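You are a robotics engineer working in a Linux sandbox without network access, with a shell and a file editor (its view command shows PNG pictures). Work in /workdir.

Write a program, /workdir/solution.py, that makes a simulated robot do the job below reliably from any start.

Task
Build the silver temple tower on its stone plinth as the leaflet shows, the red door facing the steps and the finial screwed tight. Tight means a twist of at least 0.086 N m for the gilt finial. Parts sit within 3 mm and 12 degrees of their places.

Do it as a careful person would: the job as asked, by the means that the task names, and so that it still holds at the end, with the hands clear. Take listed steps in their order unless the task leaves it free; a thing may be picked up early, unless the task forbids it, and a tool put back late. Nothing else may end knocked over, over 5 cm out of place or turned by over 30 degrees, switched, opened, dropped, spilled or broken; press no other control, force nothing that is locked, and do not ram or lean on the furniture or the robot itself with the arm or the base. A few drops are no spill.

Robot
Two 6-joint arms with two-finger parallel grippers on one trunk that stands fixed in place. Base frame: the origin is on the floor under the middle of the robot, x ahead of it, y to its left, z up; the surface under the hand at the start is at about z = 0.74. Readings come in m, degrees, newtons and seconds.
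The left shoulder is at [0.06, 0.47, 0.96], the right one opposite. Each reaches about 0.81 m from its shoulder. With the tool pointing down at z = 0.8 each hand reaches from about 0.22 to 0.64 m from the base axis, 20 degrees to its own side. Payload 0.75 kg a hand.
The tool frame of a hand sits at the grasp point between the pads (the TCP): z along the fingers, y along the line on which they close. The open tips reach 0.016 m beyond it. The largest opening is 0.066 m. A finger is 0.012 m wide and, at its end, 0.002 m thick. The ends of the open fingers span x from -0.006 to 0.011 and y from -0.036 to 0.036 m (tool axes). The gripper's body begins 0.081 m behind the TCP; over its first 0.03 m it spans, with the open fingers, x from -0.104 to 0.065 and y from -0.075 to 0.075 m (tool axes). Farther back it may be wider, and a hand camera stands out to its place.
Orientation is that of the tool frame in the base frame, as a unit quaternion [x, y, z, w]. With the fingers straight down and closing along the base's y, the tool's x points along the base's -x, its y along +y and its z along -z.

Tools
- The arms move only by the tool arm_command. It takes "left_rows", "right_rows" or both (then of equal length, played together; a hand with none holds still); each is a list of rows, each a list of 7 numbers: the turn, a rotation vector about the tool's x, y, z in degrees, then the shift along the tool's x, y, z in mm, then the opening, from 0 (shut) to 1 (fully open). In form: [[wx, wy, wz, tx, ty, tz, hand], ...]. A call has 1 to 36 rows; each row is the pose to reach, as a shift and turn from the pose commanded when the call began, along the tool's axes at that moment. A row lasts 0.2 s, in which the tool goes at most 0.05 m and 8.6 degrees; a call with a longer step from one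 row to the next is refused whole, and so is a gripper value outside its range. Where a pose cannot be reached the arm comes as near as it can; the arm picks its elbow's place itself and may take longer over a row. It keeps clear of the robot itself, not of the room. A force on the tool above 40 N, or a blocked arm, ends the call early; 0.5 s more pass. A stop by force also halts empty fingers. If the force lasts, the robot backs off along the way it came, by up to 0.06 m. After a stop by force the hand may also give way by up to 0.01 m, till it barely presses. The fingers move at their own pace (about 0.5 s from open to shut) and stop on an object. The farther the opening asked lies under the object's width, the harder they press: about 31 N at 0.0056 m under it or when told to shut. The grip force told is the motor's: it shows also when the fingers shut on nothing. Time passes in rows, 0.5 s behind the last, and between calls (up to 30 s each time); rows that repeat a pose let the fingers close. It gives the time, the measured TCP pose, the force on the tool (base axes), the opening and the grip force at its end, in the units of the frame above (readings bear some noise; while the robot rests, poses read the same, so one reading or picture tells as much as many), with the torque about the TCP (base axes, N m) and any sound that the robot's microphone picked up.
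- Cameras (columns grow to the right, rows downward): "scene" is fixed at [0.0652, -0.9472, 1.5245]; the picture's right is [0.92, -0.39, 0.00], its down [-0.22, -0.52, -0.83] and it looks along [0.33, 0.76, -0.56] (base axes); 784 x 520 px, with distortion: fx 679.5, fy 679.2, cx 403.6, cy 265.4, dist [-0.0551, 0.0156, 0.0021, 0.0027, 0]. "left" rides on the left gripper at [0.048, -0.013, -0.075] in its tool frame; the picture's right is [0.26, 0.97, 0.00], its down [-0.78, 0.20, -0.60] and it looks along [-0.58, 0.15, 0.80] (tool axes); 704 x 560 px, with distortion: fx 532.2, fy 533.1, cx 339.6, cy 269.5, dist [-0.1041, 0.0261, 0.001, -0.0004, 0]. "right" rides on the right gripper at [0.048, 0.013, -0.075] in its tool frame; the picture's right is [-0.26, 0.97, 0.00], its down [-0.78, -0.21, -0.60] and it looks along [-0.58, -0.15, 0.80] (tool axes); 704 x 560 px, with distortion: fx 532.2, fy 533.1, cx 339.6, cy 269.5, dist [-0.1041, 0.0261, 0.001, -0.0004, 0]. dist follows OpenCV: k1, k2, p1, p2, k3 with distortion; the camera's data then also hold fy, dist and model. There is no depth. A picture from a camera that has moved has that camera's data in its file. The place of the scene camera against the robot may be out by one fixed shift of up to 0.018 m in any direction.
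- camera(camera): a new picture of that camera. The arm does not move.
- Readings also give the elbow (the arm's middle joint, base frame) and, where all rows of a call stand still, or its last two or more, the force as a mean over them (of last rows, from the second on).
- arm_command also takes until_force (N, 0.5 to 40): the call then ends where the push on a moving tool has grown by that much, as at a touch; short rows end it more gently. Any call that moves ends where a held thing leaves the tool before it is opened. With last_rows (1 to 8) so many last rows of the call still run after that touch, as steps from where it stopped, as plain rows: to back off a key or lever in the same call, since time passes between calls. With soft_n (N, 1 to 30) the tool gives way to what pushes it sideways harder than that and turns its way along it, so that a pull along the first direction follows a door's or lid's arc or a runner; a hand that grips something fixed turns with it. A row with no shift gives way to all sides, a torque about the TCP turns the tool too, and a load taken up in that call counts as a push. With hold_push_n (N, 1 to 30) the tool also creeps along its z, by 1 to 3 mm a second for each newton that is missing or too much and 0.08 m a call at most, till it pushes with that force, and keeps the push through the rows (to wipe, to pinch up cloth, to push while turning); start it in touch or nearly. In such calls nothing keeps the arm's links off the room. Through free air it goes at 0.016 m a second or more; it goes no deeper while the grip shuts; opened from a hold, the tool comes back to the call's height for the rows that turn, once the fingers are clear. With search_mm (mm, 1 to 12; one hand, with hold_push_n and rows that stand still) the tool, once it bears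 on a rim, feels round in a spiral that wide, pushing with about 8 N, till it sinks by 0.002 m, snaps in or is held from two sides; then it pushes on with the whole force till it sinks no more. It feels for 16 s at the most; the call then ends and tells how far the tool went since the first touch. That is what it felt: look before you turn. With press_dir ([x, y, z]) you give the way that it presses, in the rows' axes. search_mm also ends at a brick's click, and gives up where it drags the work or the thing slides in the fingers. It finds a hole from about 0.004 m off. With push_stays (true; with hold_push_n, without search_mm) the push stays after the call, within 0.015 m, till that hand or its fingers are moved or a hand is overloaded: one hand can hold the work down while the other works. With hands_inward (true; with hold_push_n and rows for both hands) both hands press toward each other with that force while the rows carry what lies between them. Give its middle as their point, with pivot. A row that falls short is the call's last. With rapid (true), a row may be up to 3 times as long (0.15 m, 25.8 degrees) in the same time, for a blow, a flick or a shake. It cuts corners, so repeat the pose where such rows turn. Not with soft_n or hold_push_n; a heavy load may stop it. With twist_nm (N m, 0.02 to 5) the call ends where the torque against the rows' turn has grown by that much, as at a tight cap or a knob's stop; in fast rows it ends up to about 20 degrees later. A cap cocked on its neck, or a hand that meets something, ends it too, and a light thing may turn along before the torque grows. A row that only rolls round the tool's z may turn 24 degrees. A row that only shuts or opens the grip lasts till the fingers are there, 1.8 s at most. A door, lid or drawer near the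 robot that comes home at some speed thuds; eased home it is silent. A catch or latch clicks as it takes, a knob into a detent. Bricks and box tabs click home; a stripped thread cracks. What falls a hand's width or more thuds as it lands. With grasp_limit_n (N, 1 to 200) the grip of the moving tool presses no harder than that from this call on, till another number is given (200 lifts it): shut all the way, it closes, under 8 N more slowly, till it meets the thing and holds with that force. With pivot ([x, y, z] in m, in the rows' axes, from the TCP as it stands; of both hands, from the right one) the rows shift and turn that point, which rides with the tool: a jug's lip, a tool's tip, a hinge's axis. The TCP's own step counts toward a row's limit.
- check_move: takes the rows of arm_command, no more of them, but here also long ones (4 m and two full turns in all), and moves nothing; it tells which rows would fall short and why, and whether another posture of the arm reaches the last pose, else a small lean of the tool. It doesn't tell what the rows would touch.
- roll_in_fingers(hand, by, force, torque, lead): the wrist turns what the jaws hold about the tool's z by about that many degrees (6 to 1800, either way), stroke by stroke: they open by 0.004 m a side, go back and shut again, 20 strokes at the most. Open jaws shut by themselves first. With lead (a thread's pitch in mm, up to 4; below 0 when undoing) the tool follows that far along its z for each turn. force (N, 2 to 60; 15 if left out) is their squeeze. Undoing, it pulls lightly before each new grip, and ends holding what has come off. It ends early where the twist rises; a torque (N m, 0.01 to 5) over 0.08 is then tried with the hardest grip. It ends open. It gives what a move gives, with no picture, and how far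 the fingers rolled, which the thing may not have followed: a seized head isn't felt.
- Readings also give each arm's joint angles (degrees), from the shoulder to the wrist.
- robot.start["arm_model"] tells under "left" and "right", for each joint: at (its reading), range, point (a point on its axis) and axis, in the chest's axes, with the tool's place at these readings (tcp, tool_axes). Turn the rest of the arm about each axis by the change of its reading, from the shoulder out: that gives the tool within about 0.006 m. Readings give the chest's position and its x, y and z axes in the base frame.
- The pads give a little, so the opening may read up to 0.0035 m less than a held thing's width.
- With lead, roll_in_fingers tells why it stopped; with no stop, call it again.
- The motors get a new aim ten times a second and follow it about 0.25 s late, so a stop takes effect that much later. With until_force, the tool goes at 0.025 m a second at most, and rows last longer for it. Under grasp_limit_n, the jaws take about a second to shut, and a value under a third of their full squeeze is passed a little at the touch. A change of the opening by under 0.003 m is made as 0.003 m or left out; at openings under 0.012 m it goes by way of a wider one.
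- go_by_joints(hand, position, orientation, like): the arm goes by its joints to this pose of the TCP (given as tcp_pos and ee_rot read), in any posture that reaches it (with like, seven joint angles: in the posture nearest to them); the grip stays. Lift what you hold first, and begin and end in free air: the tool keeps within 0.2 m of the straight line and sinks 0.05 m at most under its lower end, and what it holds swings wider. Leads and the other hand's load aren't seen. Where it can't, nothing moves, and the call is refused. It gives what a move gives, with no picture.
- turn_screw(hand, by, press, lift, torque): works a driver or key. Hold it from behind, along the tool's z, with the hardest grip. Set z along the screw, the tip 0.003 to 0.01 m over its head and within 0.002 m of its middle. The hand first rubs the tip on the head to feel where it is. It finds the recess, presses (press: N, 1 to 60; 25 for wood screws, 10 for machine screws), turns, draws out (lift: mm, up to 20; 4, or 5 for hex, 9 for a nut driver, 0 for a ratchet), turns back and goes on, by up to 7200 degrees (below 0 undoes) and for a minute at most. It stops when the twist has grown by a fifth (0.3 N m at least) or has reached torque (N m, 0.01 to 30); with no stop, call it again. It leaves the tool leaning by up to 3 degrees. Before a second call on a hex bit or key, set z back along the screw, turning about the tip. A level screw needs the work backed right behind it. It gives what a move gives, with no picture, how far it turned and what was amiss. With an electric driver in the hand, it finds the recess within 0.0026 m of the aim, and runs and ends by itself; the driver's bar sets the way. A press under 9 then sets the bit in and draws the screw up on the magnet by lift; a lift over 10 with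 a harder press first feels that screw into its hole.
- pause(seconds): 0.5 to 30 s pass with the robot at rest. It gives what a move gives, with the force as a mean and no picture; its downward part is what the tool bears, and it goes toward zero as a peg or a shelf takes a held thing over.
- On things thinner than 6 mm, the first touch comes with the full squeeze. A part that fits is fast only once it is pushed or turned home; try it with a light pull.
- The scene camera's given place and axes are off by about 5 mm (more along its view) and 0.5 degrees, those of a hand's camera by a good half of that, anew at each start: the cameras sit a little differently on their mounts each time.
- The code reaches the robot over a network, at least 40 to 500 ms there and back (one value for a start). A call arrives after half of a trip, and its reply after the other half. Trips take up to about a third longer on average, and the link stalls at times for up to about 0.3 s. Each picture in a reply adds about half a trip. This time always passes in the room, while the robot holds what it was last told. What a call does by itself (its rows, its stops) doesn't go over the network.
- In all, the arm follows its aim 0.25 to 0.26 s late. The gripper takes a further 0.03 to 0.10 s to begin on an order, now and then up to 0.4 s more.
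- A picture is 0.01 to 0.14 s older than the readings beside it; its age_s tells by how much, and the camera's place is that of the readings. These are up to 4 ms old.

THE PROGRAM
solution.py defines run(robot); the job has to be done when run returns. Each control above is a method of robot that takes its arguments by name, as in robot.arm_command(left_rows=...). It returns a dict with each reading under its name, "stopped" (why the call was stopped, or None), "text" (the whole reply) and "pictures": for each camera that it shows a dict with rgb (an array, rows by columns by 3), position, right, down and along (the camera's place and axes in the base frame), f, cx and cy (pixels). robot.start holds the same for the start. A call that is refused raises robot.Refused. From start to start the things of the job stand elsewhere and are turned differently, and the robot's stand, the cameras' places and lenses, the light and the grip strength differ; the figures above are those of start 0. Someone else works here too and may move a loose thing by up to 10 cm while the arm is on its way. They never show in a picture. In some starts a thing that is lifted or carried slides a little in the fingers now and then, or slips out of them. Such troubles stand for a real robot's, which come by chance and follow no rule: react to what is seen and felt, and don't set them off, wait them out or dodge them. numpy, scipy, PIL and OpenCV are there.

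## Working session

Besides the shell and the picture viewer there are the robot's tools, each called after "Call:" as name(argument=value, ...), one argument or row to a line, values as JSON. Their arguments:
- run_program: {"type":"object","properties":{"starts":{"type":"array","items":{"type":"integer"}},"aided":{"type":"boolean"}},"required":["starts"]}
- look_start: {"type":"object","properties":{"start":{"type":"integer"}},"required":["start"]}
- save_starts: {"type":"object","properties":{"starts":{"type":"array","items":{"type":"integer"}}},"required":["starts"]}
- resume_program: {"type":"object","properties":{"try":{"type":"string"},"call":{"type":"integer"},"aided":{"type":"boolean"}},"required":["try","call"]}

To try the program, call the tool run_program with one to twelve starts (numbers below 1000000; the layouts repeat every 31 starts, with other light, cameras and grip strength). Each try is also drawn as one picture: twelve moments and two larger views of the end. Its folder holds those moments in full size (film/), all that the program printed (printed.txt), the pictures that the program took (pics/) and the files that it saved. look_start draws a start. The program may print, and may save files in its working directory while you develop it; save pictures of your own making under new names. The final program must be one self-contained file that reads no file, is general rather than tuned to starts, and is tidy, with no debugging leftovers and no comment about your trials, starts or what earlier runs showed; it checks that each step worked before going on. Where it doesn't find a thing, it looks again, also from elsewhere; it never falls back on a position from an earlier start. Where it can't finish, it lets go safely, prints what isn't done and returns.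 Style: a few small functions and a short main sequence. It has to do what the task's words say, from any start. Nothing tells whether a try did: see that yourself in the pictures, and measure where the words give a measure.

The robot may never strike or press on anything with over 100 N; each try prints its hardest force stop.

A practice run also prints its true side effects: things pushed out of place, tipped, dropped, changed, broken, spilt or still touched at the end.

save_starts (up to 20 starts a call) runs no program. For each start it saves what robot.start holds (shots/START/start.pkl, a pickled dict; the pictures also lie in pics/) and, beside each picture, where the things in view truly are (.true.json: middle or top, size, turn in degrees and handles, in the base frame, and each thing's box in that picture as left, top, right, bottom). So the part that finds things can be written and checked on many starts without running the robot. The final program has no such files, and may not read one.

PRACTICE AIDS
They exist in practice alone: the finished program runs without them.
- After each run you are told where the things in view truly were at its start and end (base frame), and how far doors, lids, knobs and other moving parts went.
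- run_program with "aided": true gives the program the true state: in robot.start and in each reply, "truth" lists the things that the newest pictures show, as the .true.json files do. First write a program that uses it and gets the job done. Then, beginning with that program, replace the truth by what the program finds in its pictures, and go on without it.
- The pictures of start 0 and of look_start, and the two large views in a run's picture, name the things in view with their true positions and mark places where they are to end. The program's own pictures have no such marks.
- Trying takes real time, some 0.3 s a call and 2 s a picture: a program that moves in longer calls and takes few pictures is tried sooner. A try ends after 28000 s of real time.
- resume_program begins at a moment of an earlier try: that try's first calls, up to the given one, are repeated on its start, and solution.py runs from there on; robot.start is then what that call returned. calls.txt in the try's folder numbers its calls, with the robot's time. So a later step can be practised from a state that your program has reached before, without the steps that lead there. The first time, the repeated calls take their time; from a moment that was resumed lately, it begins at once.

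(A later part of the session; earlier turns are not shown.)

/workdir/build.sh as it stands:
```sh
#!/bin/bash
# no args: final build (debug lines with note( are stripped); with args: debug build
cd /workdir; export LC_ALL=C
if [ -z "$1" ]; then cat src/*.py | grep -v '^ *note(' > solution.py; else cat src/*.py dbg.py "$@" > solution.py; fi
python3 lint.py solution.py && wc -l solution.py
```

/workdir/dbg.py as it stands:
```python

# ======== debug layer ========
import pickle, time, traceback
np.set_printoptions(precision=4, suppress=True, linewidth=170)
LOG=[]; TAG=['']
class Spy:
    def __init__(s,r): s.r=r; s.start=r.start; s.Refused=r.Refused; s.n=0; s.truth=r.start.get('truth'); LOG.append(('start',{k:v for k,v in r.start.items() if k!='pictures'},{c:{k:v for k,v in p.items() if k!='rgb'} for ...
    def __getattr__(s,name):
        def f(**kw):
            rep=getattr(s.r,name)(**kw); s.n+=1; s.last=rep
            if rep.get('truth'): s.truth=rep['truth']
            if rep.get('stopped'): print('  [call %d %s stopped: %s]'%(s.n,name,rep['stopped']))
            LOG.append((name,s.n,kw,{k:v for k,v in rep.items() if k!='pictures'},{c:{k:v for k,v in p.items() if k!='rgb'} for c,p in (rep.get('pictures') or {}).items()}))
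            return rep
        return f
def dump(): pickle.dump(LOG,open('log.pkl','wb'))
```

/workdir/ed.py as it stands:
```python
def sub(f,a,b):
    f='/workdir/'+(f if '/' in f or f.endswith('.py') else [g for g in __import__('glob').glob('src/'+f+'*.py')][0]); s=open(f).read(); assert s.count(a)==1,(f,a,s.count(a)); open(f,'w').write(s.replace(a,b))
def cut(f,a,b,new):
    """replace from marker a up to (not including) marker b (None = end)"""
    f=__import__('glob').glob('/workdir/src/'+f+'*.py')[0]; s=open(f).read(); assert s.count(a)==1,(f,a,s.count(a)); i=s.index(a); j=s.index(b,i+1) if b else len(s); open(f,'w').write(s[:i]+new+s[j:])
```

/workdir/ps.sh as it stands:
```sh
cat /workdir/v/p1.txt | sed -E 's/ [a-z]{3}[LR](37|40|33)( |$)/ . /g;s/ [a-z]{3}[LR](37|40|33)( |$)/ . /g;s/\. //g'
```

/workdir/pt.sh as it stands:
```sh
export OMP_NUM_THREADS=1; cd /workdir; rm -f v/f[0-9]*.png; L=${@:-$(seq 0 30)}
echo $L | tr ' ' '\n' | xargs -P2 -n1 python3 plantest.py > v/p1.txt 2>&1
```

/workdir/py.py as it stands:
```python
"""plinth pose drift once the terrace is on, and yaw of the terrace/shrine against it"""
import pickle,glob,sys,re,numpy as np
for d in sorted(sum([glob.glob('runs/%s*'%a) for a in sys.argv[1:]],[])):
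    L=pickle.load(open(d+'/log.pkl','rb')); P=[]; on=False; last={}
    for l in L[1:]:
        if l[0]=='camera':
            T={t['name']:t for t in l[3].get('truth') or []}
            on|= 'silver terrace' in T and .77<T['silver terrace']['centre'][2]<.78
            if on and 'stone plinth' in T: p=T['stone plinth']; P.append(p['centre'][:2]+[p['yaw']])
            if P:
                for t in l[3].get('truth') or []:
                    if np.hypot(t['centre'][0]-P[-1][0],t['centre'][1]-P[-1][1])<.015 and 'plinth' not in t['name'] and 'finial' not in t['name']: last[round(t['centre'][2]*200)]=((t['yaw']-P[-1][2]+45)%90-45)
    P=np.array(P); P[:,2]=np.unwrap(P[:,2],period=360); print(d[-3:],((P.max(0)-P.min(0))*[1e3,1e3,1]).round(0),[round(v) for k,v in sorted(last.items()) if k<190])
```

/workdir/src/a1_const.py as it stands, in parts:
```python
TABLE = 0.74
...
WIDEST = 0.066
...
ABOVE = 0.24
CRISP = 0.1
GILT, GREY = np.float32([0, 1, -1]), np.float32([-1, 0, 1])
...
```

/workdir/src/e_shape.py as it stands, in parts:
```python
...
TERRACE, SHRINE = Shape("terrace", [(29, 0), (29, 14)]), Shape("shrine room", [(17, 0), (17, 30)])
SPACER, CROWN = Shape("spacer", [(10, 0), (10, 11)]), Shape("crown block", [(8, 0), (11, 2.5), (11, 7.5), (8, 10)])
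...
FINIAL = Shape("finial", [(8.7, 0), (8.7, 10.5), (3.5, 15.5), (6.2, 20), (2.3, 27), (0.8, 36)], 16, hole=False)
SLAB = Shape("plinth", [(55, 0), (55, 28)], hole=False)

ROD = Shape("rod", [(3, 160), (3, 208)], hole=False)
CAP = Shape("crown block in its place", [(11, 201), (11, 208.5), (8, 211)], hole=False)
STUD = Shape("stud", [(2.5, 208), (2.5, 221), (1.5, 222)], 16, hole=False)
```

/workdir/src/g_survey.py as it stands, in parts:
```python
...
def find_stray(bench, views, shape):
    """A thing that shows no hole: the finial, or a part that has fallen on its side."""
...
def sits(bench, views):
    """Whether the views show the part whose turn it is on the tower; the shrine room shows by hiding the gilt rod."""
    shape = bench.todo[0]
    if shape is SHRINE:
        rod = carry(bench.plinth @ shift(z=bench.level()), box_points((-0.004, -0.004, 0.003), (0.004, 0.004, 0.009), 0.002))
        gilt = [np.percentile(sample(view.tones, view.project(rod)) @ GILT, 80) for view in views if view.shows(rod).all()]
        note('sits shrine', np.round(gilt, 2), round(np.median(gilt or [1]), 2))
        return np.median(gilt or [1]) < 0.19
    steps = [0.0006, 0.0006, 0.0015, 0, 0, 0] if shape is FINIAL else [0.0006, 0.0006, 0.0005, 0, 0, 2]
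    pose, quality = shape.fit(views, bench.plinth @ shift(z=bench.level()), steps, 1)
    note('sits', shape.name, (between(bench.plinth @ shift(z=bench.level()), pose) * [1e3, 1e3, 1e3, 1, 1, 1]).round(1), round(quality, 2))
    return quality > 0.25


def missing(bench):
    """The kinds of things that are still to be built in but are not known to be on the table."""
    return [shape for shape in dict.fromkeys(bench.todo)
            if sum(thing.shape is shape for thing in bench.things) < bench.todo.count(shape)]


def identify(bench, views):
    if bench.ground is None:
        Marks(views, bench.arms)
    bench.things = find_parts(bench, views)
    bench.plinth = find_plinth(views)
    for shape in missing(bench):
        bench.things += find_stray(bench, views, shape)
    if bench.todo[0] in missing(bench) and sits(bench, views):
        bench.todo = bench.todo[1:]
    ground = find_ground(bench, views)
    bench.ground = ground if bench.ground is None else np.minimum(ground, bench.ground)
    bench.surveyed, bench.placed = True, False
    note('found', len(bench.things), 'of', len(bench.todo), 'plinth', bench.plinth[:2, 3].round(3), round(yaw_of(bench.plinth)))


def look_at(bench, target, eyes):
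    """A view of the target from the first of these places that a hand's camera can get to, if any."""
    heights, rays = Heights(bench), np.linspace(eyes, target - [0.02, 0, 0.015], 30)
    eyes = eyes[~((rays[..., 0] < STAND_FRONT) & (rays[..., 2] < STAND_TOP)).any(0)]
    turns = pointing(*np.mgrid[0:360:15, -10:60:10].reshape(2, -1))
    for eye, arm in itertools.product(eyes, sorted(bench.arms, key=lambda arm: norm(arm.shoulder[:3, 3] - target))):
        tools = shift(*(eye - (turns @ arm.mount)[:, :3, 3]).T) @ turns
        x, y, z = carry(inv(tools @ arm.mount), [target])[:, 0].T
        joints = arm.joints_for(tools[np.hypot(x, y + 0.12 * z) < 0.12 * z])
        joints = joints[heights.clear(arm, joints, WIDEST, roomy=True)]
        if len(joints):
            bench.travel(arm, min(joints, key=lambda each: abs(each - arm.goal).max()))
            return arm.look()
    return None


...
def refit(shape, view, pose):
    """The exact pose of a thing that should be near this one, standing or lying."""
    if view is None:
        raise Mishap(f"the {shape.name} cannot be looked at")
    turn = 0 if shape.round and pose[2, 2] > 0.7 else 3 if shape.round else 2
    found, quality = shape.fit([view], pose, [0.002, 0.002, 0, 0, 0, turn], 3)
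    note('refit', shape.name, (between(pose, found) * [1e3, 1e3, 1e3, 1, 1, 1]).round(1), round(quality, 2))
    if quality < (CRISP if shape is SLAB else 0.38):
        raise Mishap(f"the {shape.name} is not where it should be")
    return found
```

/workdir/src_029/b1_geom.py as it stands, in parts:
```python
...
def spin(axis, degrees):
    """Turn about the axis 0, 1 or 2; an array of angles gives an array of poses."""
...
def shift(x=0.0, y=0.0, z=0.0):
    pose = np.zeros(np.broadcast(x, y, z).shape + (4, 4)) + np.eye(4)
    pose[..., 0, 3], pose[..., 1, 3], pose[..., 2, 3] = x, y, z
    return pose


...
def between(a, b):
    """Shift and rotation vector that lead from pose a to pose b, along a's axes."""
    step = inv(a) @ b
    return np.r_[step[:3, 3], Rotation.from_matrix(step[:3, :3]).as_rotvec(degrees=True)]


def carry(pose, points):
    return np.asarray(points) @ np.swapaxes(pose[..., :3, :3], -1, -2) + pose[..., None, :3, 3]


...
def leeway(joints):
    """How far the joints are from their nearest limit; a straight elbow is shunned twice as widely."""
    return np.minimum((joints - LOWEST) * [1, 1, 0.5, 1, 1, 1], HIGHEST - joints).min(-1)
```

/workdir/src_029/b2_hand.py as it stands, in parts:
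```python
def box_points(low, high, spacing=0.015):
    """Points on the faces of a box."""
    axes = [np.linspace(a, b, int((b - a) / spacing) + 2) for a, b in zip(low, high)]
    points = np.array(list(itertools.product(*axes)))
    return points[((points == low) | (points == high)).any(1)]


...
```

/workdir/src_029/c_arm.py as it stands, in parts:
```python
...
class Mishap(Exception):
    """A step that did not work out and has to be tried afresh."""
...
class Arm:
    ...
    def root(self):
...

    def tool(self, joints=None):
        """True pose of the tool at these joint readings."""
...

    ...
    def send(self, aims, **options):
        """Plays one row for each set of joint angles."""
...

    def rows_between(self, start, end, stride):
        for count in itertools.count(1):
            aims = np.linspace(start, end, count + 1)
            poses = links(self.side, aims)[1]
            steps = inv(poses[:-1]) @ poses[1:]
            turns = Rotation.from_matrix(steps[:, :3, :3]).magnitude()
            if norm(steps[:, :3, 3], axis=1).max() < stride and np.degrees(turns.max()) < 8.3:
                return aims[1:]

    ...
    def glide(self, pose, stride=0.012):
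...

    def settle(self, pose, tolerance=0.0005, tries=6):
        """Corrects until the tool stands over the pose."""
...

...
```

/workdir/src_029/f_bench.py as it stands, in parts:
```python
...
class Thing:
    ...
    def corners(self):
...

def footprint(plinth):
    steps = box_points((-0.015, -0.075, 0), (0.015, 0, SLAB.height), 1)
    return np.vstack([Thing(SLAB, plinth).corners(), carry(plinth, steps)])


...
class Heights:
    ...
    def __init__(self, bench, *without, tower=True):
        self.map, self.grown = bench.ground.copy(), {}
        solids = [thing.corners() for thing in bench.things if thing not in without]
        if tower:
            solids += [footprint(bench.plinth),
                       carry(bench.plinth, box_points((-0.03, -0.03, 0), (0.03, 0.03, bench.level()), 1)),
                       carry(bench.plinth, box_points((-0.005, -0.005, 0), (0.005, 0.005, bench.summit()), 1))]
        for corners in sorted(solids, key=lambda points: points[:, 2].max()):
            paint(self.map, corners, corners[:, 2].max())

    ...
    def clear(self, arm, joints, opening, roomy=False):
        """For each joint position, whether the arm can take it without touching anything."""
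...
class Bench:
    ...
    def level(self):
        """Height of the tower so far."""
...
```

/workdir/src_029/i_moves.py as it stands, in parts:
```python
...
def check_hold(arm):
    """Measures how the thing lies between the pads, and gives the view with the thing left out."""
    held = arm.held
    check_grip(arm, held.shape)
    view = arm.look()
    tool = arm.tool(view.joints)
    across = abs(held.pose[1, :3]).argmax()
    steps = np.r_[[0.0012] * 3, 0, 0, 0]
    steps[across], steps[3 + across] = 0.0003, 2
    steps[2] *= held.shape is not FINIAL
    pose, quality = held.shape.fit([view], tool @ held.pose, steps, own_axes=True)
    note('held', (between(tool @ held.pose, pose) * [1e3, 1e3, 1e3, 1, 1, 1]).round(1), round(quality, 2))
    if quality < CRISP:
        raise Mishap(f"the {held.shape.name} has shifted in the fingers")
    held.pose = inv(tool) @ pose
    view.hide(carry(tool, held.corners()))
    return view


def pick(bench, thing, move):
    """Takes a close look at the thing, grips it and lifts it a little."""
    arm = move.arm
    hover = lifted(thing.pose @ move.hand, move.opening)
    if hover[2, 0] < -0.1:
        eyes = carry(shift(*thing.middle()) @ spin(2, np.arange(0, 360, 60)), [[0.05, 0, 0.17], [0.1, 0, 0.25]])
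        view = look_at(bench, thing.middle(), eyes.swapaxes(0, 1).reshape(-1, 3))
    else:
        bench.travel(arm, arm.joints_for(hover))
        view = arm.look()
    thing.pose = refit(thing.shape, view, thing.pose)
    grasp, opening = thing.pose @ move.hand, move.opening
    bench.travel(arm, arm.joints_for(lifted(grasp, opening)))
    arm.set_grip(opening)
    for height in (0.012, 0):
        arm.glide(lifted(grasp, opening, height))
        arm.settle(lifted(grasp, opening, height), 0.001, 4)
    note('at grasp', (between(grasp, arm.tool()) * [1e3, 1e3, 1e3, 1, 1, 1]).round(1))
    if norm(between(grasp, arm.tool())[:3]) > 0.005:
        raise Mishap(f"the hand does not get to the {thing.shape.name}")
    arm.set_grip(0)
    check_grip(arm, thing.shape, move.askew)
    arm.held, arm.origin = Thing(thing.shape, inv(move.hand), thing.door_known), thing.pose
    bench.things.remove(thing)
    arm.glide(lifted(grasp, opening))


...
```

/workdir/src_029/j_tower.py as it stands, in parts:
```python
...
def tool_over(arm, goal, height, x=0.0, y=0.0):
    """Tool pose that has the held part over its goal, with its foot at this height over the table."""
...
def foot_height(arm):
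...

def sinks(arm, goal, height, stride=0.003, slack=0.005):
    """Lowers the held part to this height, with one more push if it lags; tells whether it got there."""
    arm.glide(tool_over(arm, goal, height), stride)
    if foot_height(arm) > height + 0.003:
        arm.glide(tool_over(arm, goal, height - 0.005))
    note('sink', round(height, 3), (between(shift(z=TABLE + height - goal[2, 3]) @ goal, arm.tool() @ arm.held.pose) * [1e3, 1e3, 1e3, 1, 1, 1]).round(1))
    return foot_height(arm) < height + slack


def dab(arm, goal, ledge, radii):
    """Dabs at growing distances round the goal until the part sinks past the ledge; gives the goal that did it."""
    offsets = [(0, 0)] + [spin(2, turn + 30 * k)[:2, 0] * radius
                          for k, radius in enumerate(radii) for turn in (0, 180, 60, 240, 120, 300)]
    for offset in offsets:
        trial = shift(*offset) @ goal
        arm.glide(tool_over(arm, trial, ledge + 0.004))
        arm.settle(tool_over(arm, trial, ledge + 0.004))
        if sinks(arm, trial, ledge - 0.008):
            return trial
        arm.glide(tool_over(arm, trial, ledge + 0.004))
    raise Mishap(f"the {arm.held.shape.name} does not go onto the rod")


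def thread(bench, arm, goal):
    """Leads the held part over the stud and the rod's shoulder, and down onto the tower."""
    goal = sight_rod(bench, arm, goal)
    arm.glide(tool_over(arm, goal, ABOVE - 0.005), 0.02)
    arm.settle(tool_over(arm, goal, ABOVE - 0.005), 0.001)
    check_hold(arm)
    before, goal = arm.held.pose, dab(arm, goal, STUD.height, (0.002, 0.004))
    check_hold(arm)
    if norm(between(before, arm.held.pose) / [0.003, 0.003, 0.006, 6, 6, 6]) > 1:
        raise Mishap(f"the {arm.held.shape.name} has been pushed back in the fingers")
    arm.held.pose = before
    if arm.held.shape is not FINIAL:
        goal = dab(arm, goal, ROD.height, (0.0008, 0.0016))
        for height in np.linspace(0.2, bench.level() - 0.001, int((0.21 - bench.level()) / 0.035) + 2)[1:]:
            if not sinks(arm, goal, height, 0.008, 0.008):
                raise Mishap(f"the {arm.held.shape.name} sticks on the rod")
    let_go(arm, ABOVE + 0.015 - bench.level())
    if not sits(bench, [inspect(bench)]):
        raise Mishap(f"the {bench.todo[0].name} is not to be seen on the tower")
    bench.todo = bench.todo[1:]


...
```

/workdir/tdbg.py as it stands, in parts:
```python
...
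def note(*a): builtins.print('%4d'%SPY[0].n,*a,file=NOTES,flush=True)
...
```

```bash
cd /workdir && cat > e_1.py <<'EOF'
from ed import *
sub('c','''    def rows_between(''','''    def dip(self, depth):
        """Lowers the tool by turning the shoulder alone, which at the shoulder's height leads straight down."""
        self.goal = self.joints + np.eye(6)[1] * np.degrees(depth / norm((self.tool() - self.root())[:2, 3]))
        play = self.play(self.goal)
        start, end = self.joints + play.mean(0), self.goal + play.mean(0)
        start[1], end[1] = self.joints[1] + play[1, 1], self.goal[1] + play[1, 1]
        self.send(np.vstack([np.linspace(start, end, 5), [end] * 3]))

    def rows_between(''')
cut('j','def sinks(','def thread(','''def dab(arm, goal, ledge, radii):
    """Dabs at growing distances round the goal until the part sinks past the ledge; gives the goal that did it."""
    offsets = [(0, 0)] + [spin(2, turn + 30 * k)[:2, 0] * radius
                          for k, radius in enumerate(radii) for turn in (0, 180, 60, 240, 120, 300)]
    for offset in offsets:
        trial = shift(*offset) @ goal
        arm.glide(tool_over(arm, trial, ledge + 0.004))
        arm.settle(tool_over(arm, trial, ledge + 0.004))
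        note('over', round(ledge, 3), (between(shift(z=TABLE + ledge + 0.004 - goal[2, 3]) @ trial, arm.tool() @ arm.held.pose) * [1e3, 1e3, 1e3, 1, 1, 1]).round(1))
        for depth, enough in ((0.008, 0.005), (0.012, 0.003)):
            arm.dip(foot_height(arm) - ledge + depth)
            note('sink', round(ledge - 0.008, 3), (between(shift(z=TABLE + ledge - 0.008 - goal[2, 3]) @ trial, arm.tool() @ arm.held.pose) * [1e3, 1e3, 1e3, 1, 1, 1]).round(1))
            if foot_height(arm) < ledge - enough:
                return trial
        arm.glide(tool_over(arm, trial, ledge + 0.004))
    raise Mishap(f"the {arm.held.shape.name} does not go onto the rod")


def lower(arm, goal, level):
    """Slides the threaded part down the rod, with one more push wherever it lags."""
    for height in np.linspace(0.2, level - 0.001, int((0.21 - level) / 0.035) + 2)[1:]:
        arm.glide(tool_over(arm, goal, height), 0.008)
        if foot_height(arm) > height + 0.003:
            arm.glide(tool_over(arm, goal, height - 0.005))
        note('lower', round(height, 3), (between(shift(z=TABLE + height - goal[2, 3]) @ goal, arm.tool() @ arm.held.pose) * [1e3, 1e3, 1e3, 1, 1, 1]).round(1))
        if foot_height(arm) > height + 0.008:
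            raise Mishap(f"the {arm.held.shape.name} sticks on the rod")


''')
sub('j','''        goal = dab(arm, goal, ROD.height, (0.0008, 0.0016))
        for height in np.linspace(0.2, bench.level() - 0.001, int((0.21 - bench.level()) / 0.035) + 2)[1:]:
            if not sinks(arm, goal, height, 0.008, 0.008):
                raise Mishap(f"the {arm.held.shape.name} sticks on the rod")
''','''        lower(arm, dab(arm, goal, ROD.height, (0.0008, 0.0016)), bench.level())
''')
sub('i','''    steps[2] *= held.shape is not FINIAL
''','')
sub('i','''    if quality < CRISP:
        raise Mishap(f"the {held''','''    if quality < (CRISP if held.shape is FINIAL else FAINT):
        raise Mishap(f"the {held''')
sub('i','''    if norm(between(grasp, arm.tool())[:3]) > 0.005:
''','''    miss = between(arm.tool(), grasp)[:3]
    if norm(miss) > 0.005:
''')
sub('i','Thing(thing.shape, inv(move.hand), thing.door_known)','Thing(thing.shape, shift(miss[0], 0, miss[2]) @ inv(move.hand), thing.door_known)')
sub('a1','CRISP = 0.1','FAINT, CRISP = 0.1, 0.38')
sub('g','(CRISP if shape is SLAB else 0.38)','(FAINT if shape is SLAB else CRISP)')
sub('j','if quality < CRISP:','if quality < FAINT:')
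sub('k','if quality < CRISP:','if quality < FAINT:')
sub('g','''[0.0006, 0.0006, 0.0015, 0, 0, 0] if shape is FINIAL else [0.0006, 0.0006, 0.0005, 0, 0, 2]''','''[0.001, 0.001, 0.0015, 0, 0, 0] if shape is FINIAL else [0.001, 0.001, 0.0005, 0, 0, 2]''')
sub('g','return quality > 0.25','return quality > (CRISP if len(views) > 1 else 0.25)')
sub('g','''    for shape in missing(bench):
        bench.things += find_stray(bench, views, shape)
    if bench.todo[0] in missing(bench) and sits(bench, views):
        bench.todo = bench.todo[1:]
''','''    if bench.todo[0] in missing(bench) and sits(bench, views):
        bench.todo = bench.todo[1:]
    for shape in missing(bench):
        if shape in (SHRINE, SPACER, FINIAL):
            bench.things += find_stray(bench, views, shape)
''')
sub('g','''    for eye, arm in itertools.product(eyes, sorted(bench.arms, key=lambda arm: norm(arm.shoulder[:3, 3] - target))):
''','''    arms = sorted(bench.arms, key=lambda arm: norm(arm.shoulder[:3, 3] - target))
    for least, eye, arm in itertools.product((11, 0), eyes, arms):
''')
sub('g','''        joints = joints[heights.clear(arm, joints, WIDEST, roomy=True)]''','''        joints = joints[(leeway(joints) > least) & heights.clear(arm, joints, WIDEST, roomy=True)]''')
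sub('f','''def footprint(plinth):
    steps = box_points((-0.015, -0.075, 0), (0.015, 0, SLAB.height), 1)
    return np.vstack([Thing(SLAB, plinth).corners(), carry(plinth, steps)])
''','''def footprint(plinth):
    return np.vstack([Thing(SLAB, plinth).corners(), carry(plinth, STEPS)])
''')
sub('f','''            solids += [footprint(bench.plinth),
''','''            solids += [Thing(SLAB, bench.plinth).corners(), carry(bench.plinth, STEPS),
''')
sub('e','''
ROD = Shape''','''STEPS = box_points((-0.015, -0.075, 0), (0.015, 0, SLAB.height), 1)
ROD = Shape''')
EOF
python3 e_1.py; ./build.sh tdbg.py; grep -n 'CRISP\|FAINT' src/*.py | cut -c1-140; python3 why.py 029_start220 775 finial 0 18 -18; awk '$1>=286 && $1<490' runs/029_start213/notes.txt | grep -v 'plinth \[(\|stray\|held\|sink\|rod' | cut -c1-160
```

```text
UNDEFINED resumed in run 1513
1516 solution.py
src/a1_const.py:21:FAINT, CRISP = 0.1, 0.38
src/g_survey.py:171:    return quality > (CRISP if len(views) > 1 else 0.25)
src/g_survey.py:247:    if quality < (FAINT if shape is SLAB else CRISP):
src/i_moves.py:20:    if quality < (CRISP if held.shape is FINIAL else FAINT):
src/j_tower.py:36:    if quality < FAINT:
src/k_finial.py:20:    if quality < FAINT:
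finial [ 0.435 -0.224  0.749] -119
r -118 OK     OK     Bg     Bg     BgFg   BgFg   BgSgFg BgSgFg BgSgFg q2=70  q2=85  
r -100 Fg     OK     Bg     Bg     Bg     BgFg   BgSgFg BgSgFg BgSgFg BgSgFg q2=75  
r -136 q4=162 q5=13  q5=6   BgFg   BgFg   BgFg   BgSgFg BgSgFg BgSgFg q2=75  q2=85  
r   61 q2=85  BgSgFg BgSgFg BgSgFg BgSgFg BgFg   BgFg   OK     OK     OK     Bg     
r   79 q2=73  BgSgFg BgSgFg BgSgFg BgSgFg BgFg   Bg     Fg     Fg     Fg     BgFg   
r   43 q2=84  q2=72  q6=177 q6=176 q6=176 q6=174 BgFg   Fg     q5=6   q5=14  q4=162 
 290 found 11 of 11 plinth [ 0.447 -0.124] -163
 290 MOVE widest roof right tilt 40 0 [0.351 0.155 0.748] -> [ 0.447 -0.124  0.812]
 294 refit widest roof [ 0.4 -0.2  0.   0.   0.   0.4] 1.23
 299 at grasp [-0.1 -0.5  0.5  0.2  0.1 -0.2]
 358 found 10 of 11 plinth [ 0.447 -0.124] -163
 358 MOVE widest roof right tilt 15 0 [ 0.317 -0.195  0.753] -> [ 0.347 -0.224  0.76 ]
 362 refit widest roof [ 0.1  0.9 -0.1  0.3 -0.   0.5] 0.47
 365 at grasp [ 0.5 -0.1 -0.7 -0.   0.1 -0.2]
 421 found 11 of 11 plinth [ 0.447 -0.124] -163
 421 MOVE widest roof right tilt 0 0 [ 0.346 -0.225  0.748] -> [ 0.37  -0.245  0.757]
 425 refit widest roof [ 0.4 -0.9  0.   0.   0.  -0.7] 0.9
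 429 at grasp [-0.1  0.2 -0.9 -0.1  0.2  0.2]
 482 found 11 of 11 plinth [ 0.447 -0.124] -163
 482 MOVE widest roof right tilt 45 0 [ 0.369 -0.246  0.748] -> [ 0.575 -0.211  0.786]
 485 refit widest roof [ 0.8 -0.1  0.   0.   0.  -0.1] 1.4
 489 at grasp [-0.4  0.4  0.2 -0.  -0.2 -0. ]
```

```bash
cd /workdir && cat > e_1.py <<'EOF'
from ed import *
sub('g','''        if shape in (SHRINE, SPACER, FINIAL):
            bench.things += find_stray(bench, views, shape)
''','''        bench.things += find_stray(bench, views, shape)
''')
EOF
python3 e_1.py; (bash pt.sh 1 3 13 22 ; bash ps.sh) | cut -c1-200; ./build.sh tdbg.py; cp -r src src_030
```

```text
1 10s relays 2 [[-0.02  0.05] r 0] spaL15* finL42* finL0
3 12s relays 6 [[-0.06 -0.02] r 1] medR15* [[-0.06 -0.02] r 0] shrL15* medR15* spaL15* finL15* finL42* finR0
13 13s relays 7 [[-0.01  0.04] l 0] terR15* widR15* medL15* narR15* spaR15* croR40* finL42* finL0
22 15s relays 6 [[-0.05  0.01] l 0] shrR15* spaL15* spaL-20* narR-51s* finR15* finR42* finL0
UNDEFINED resumed in run 1512
1515 solution.py
```

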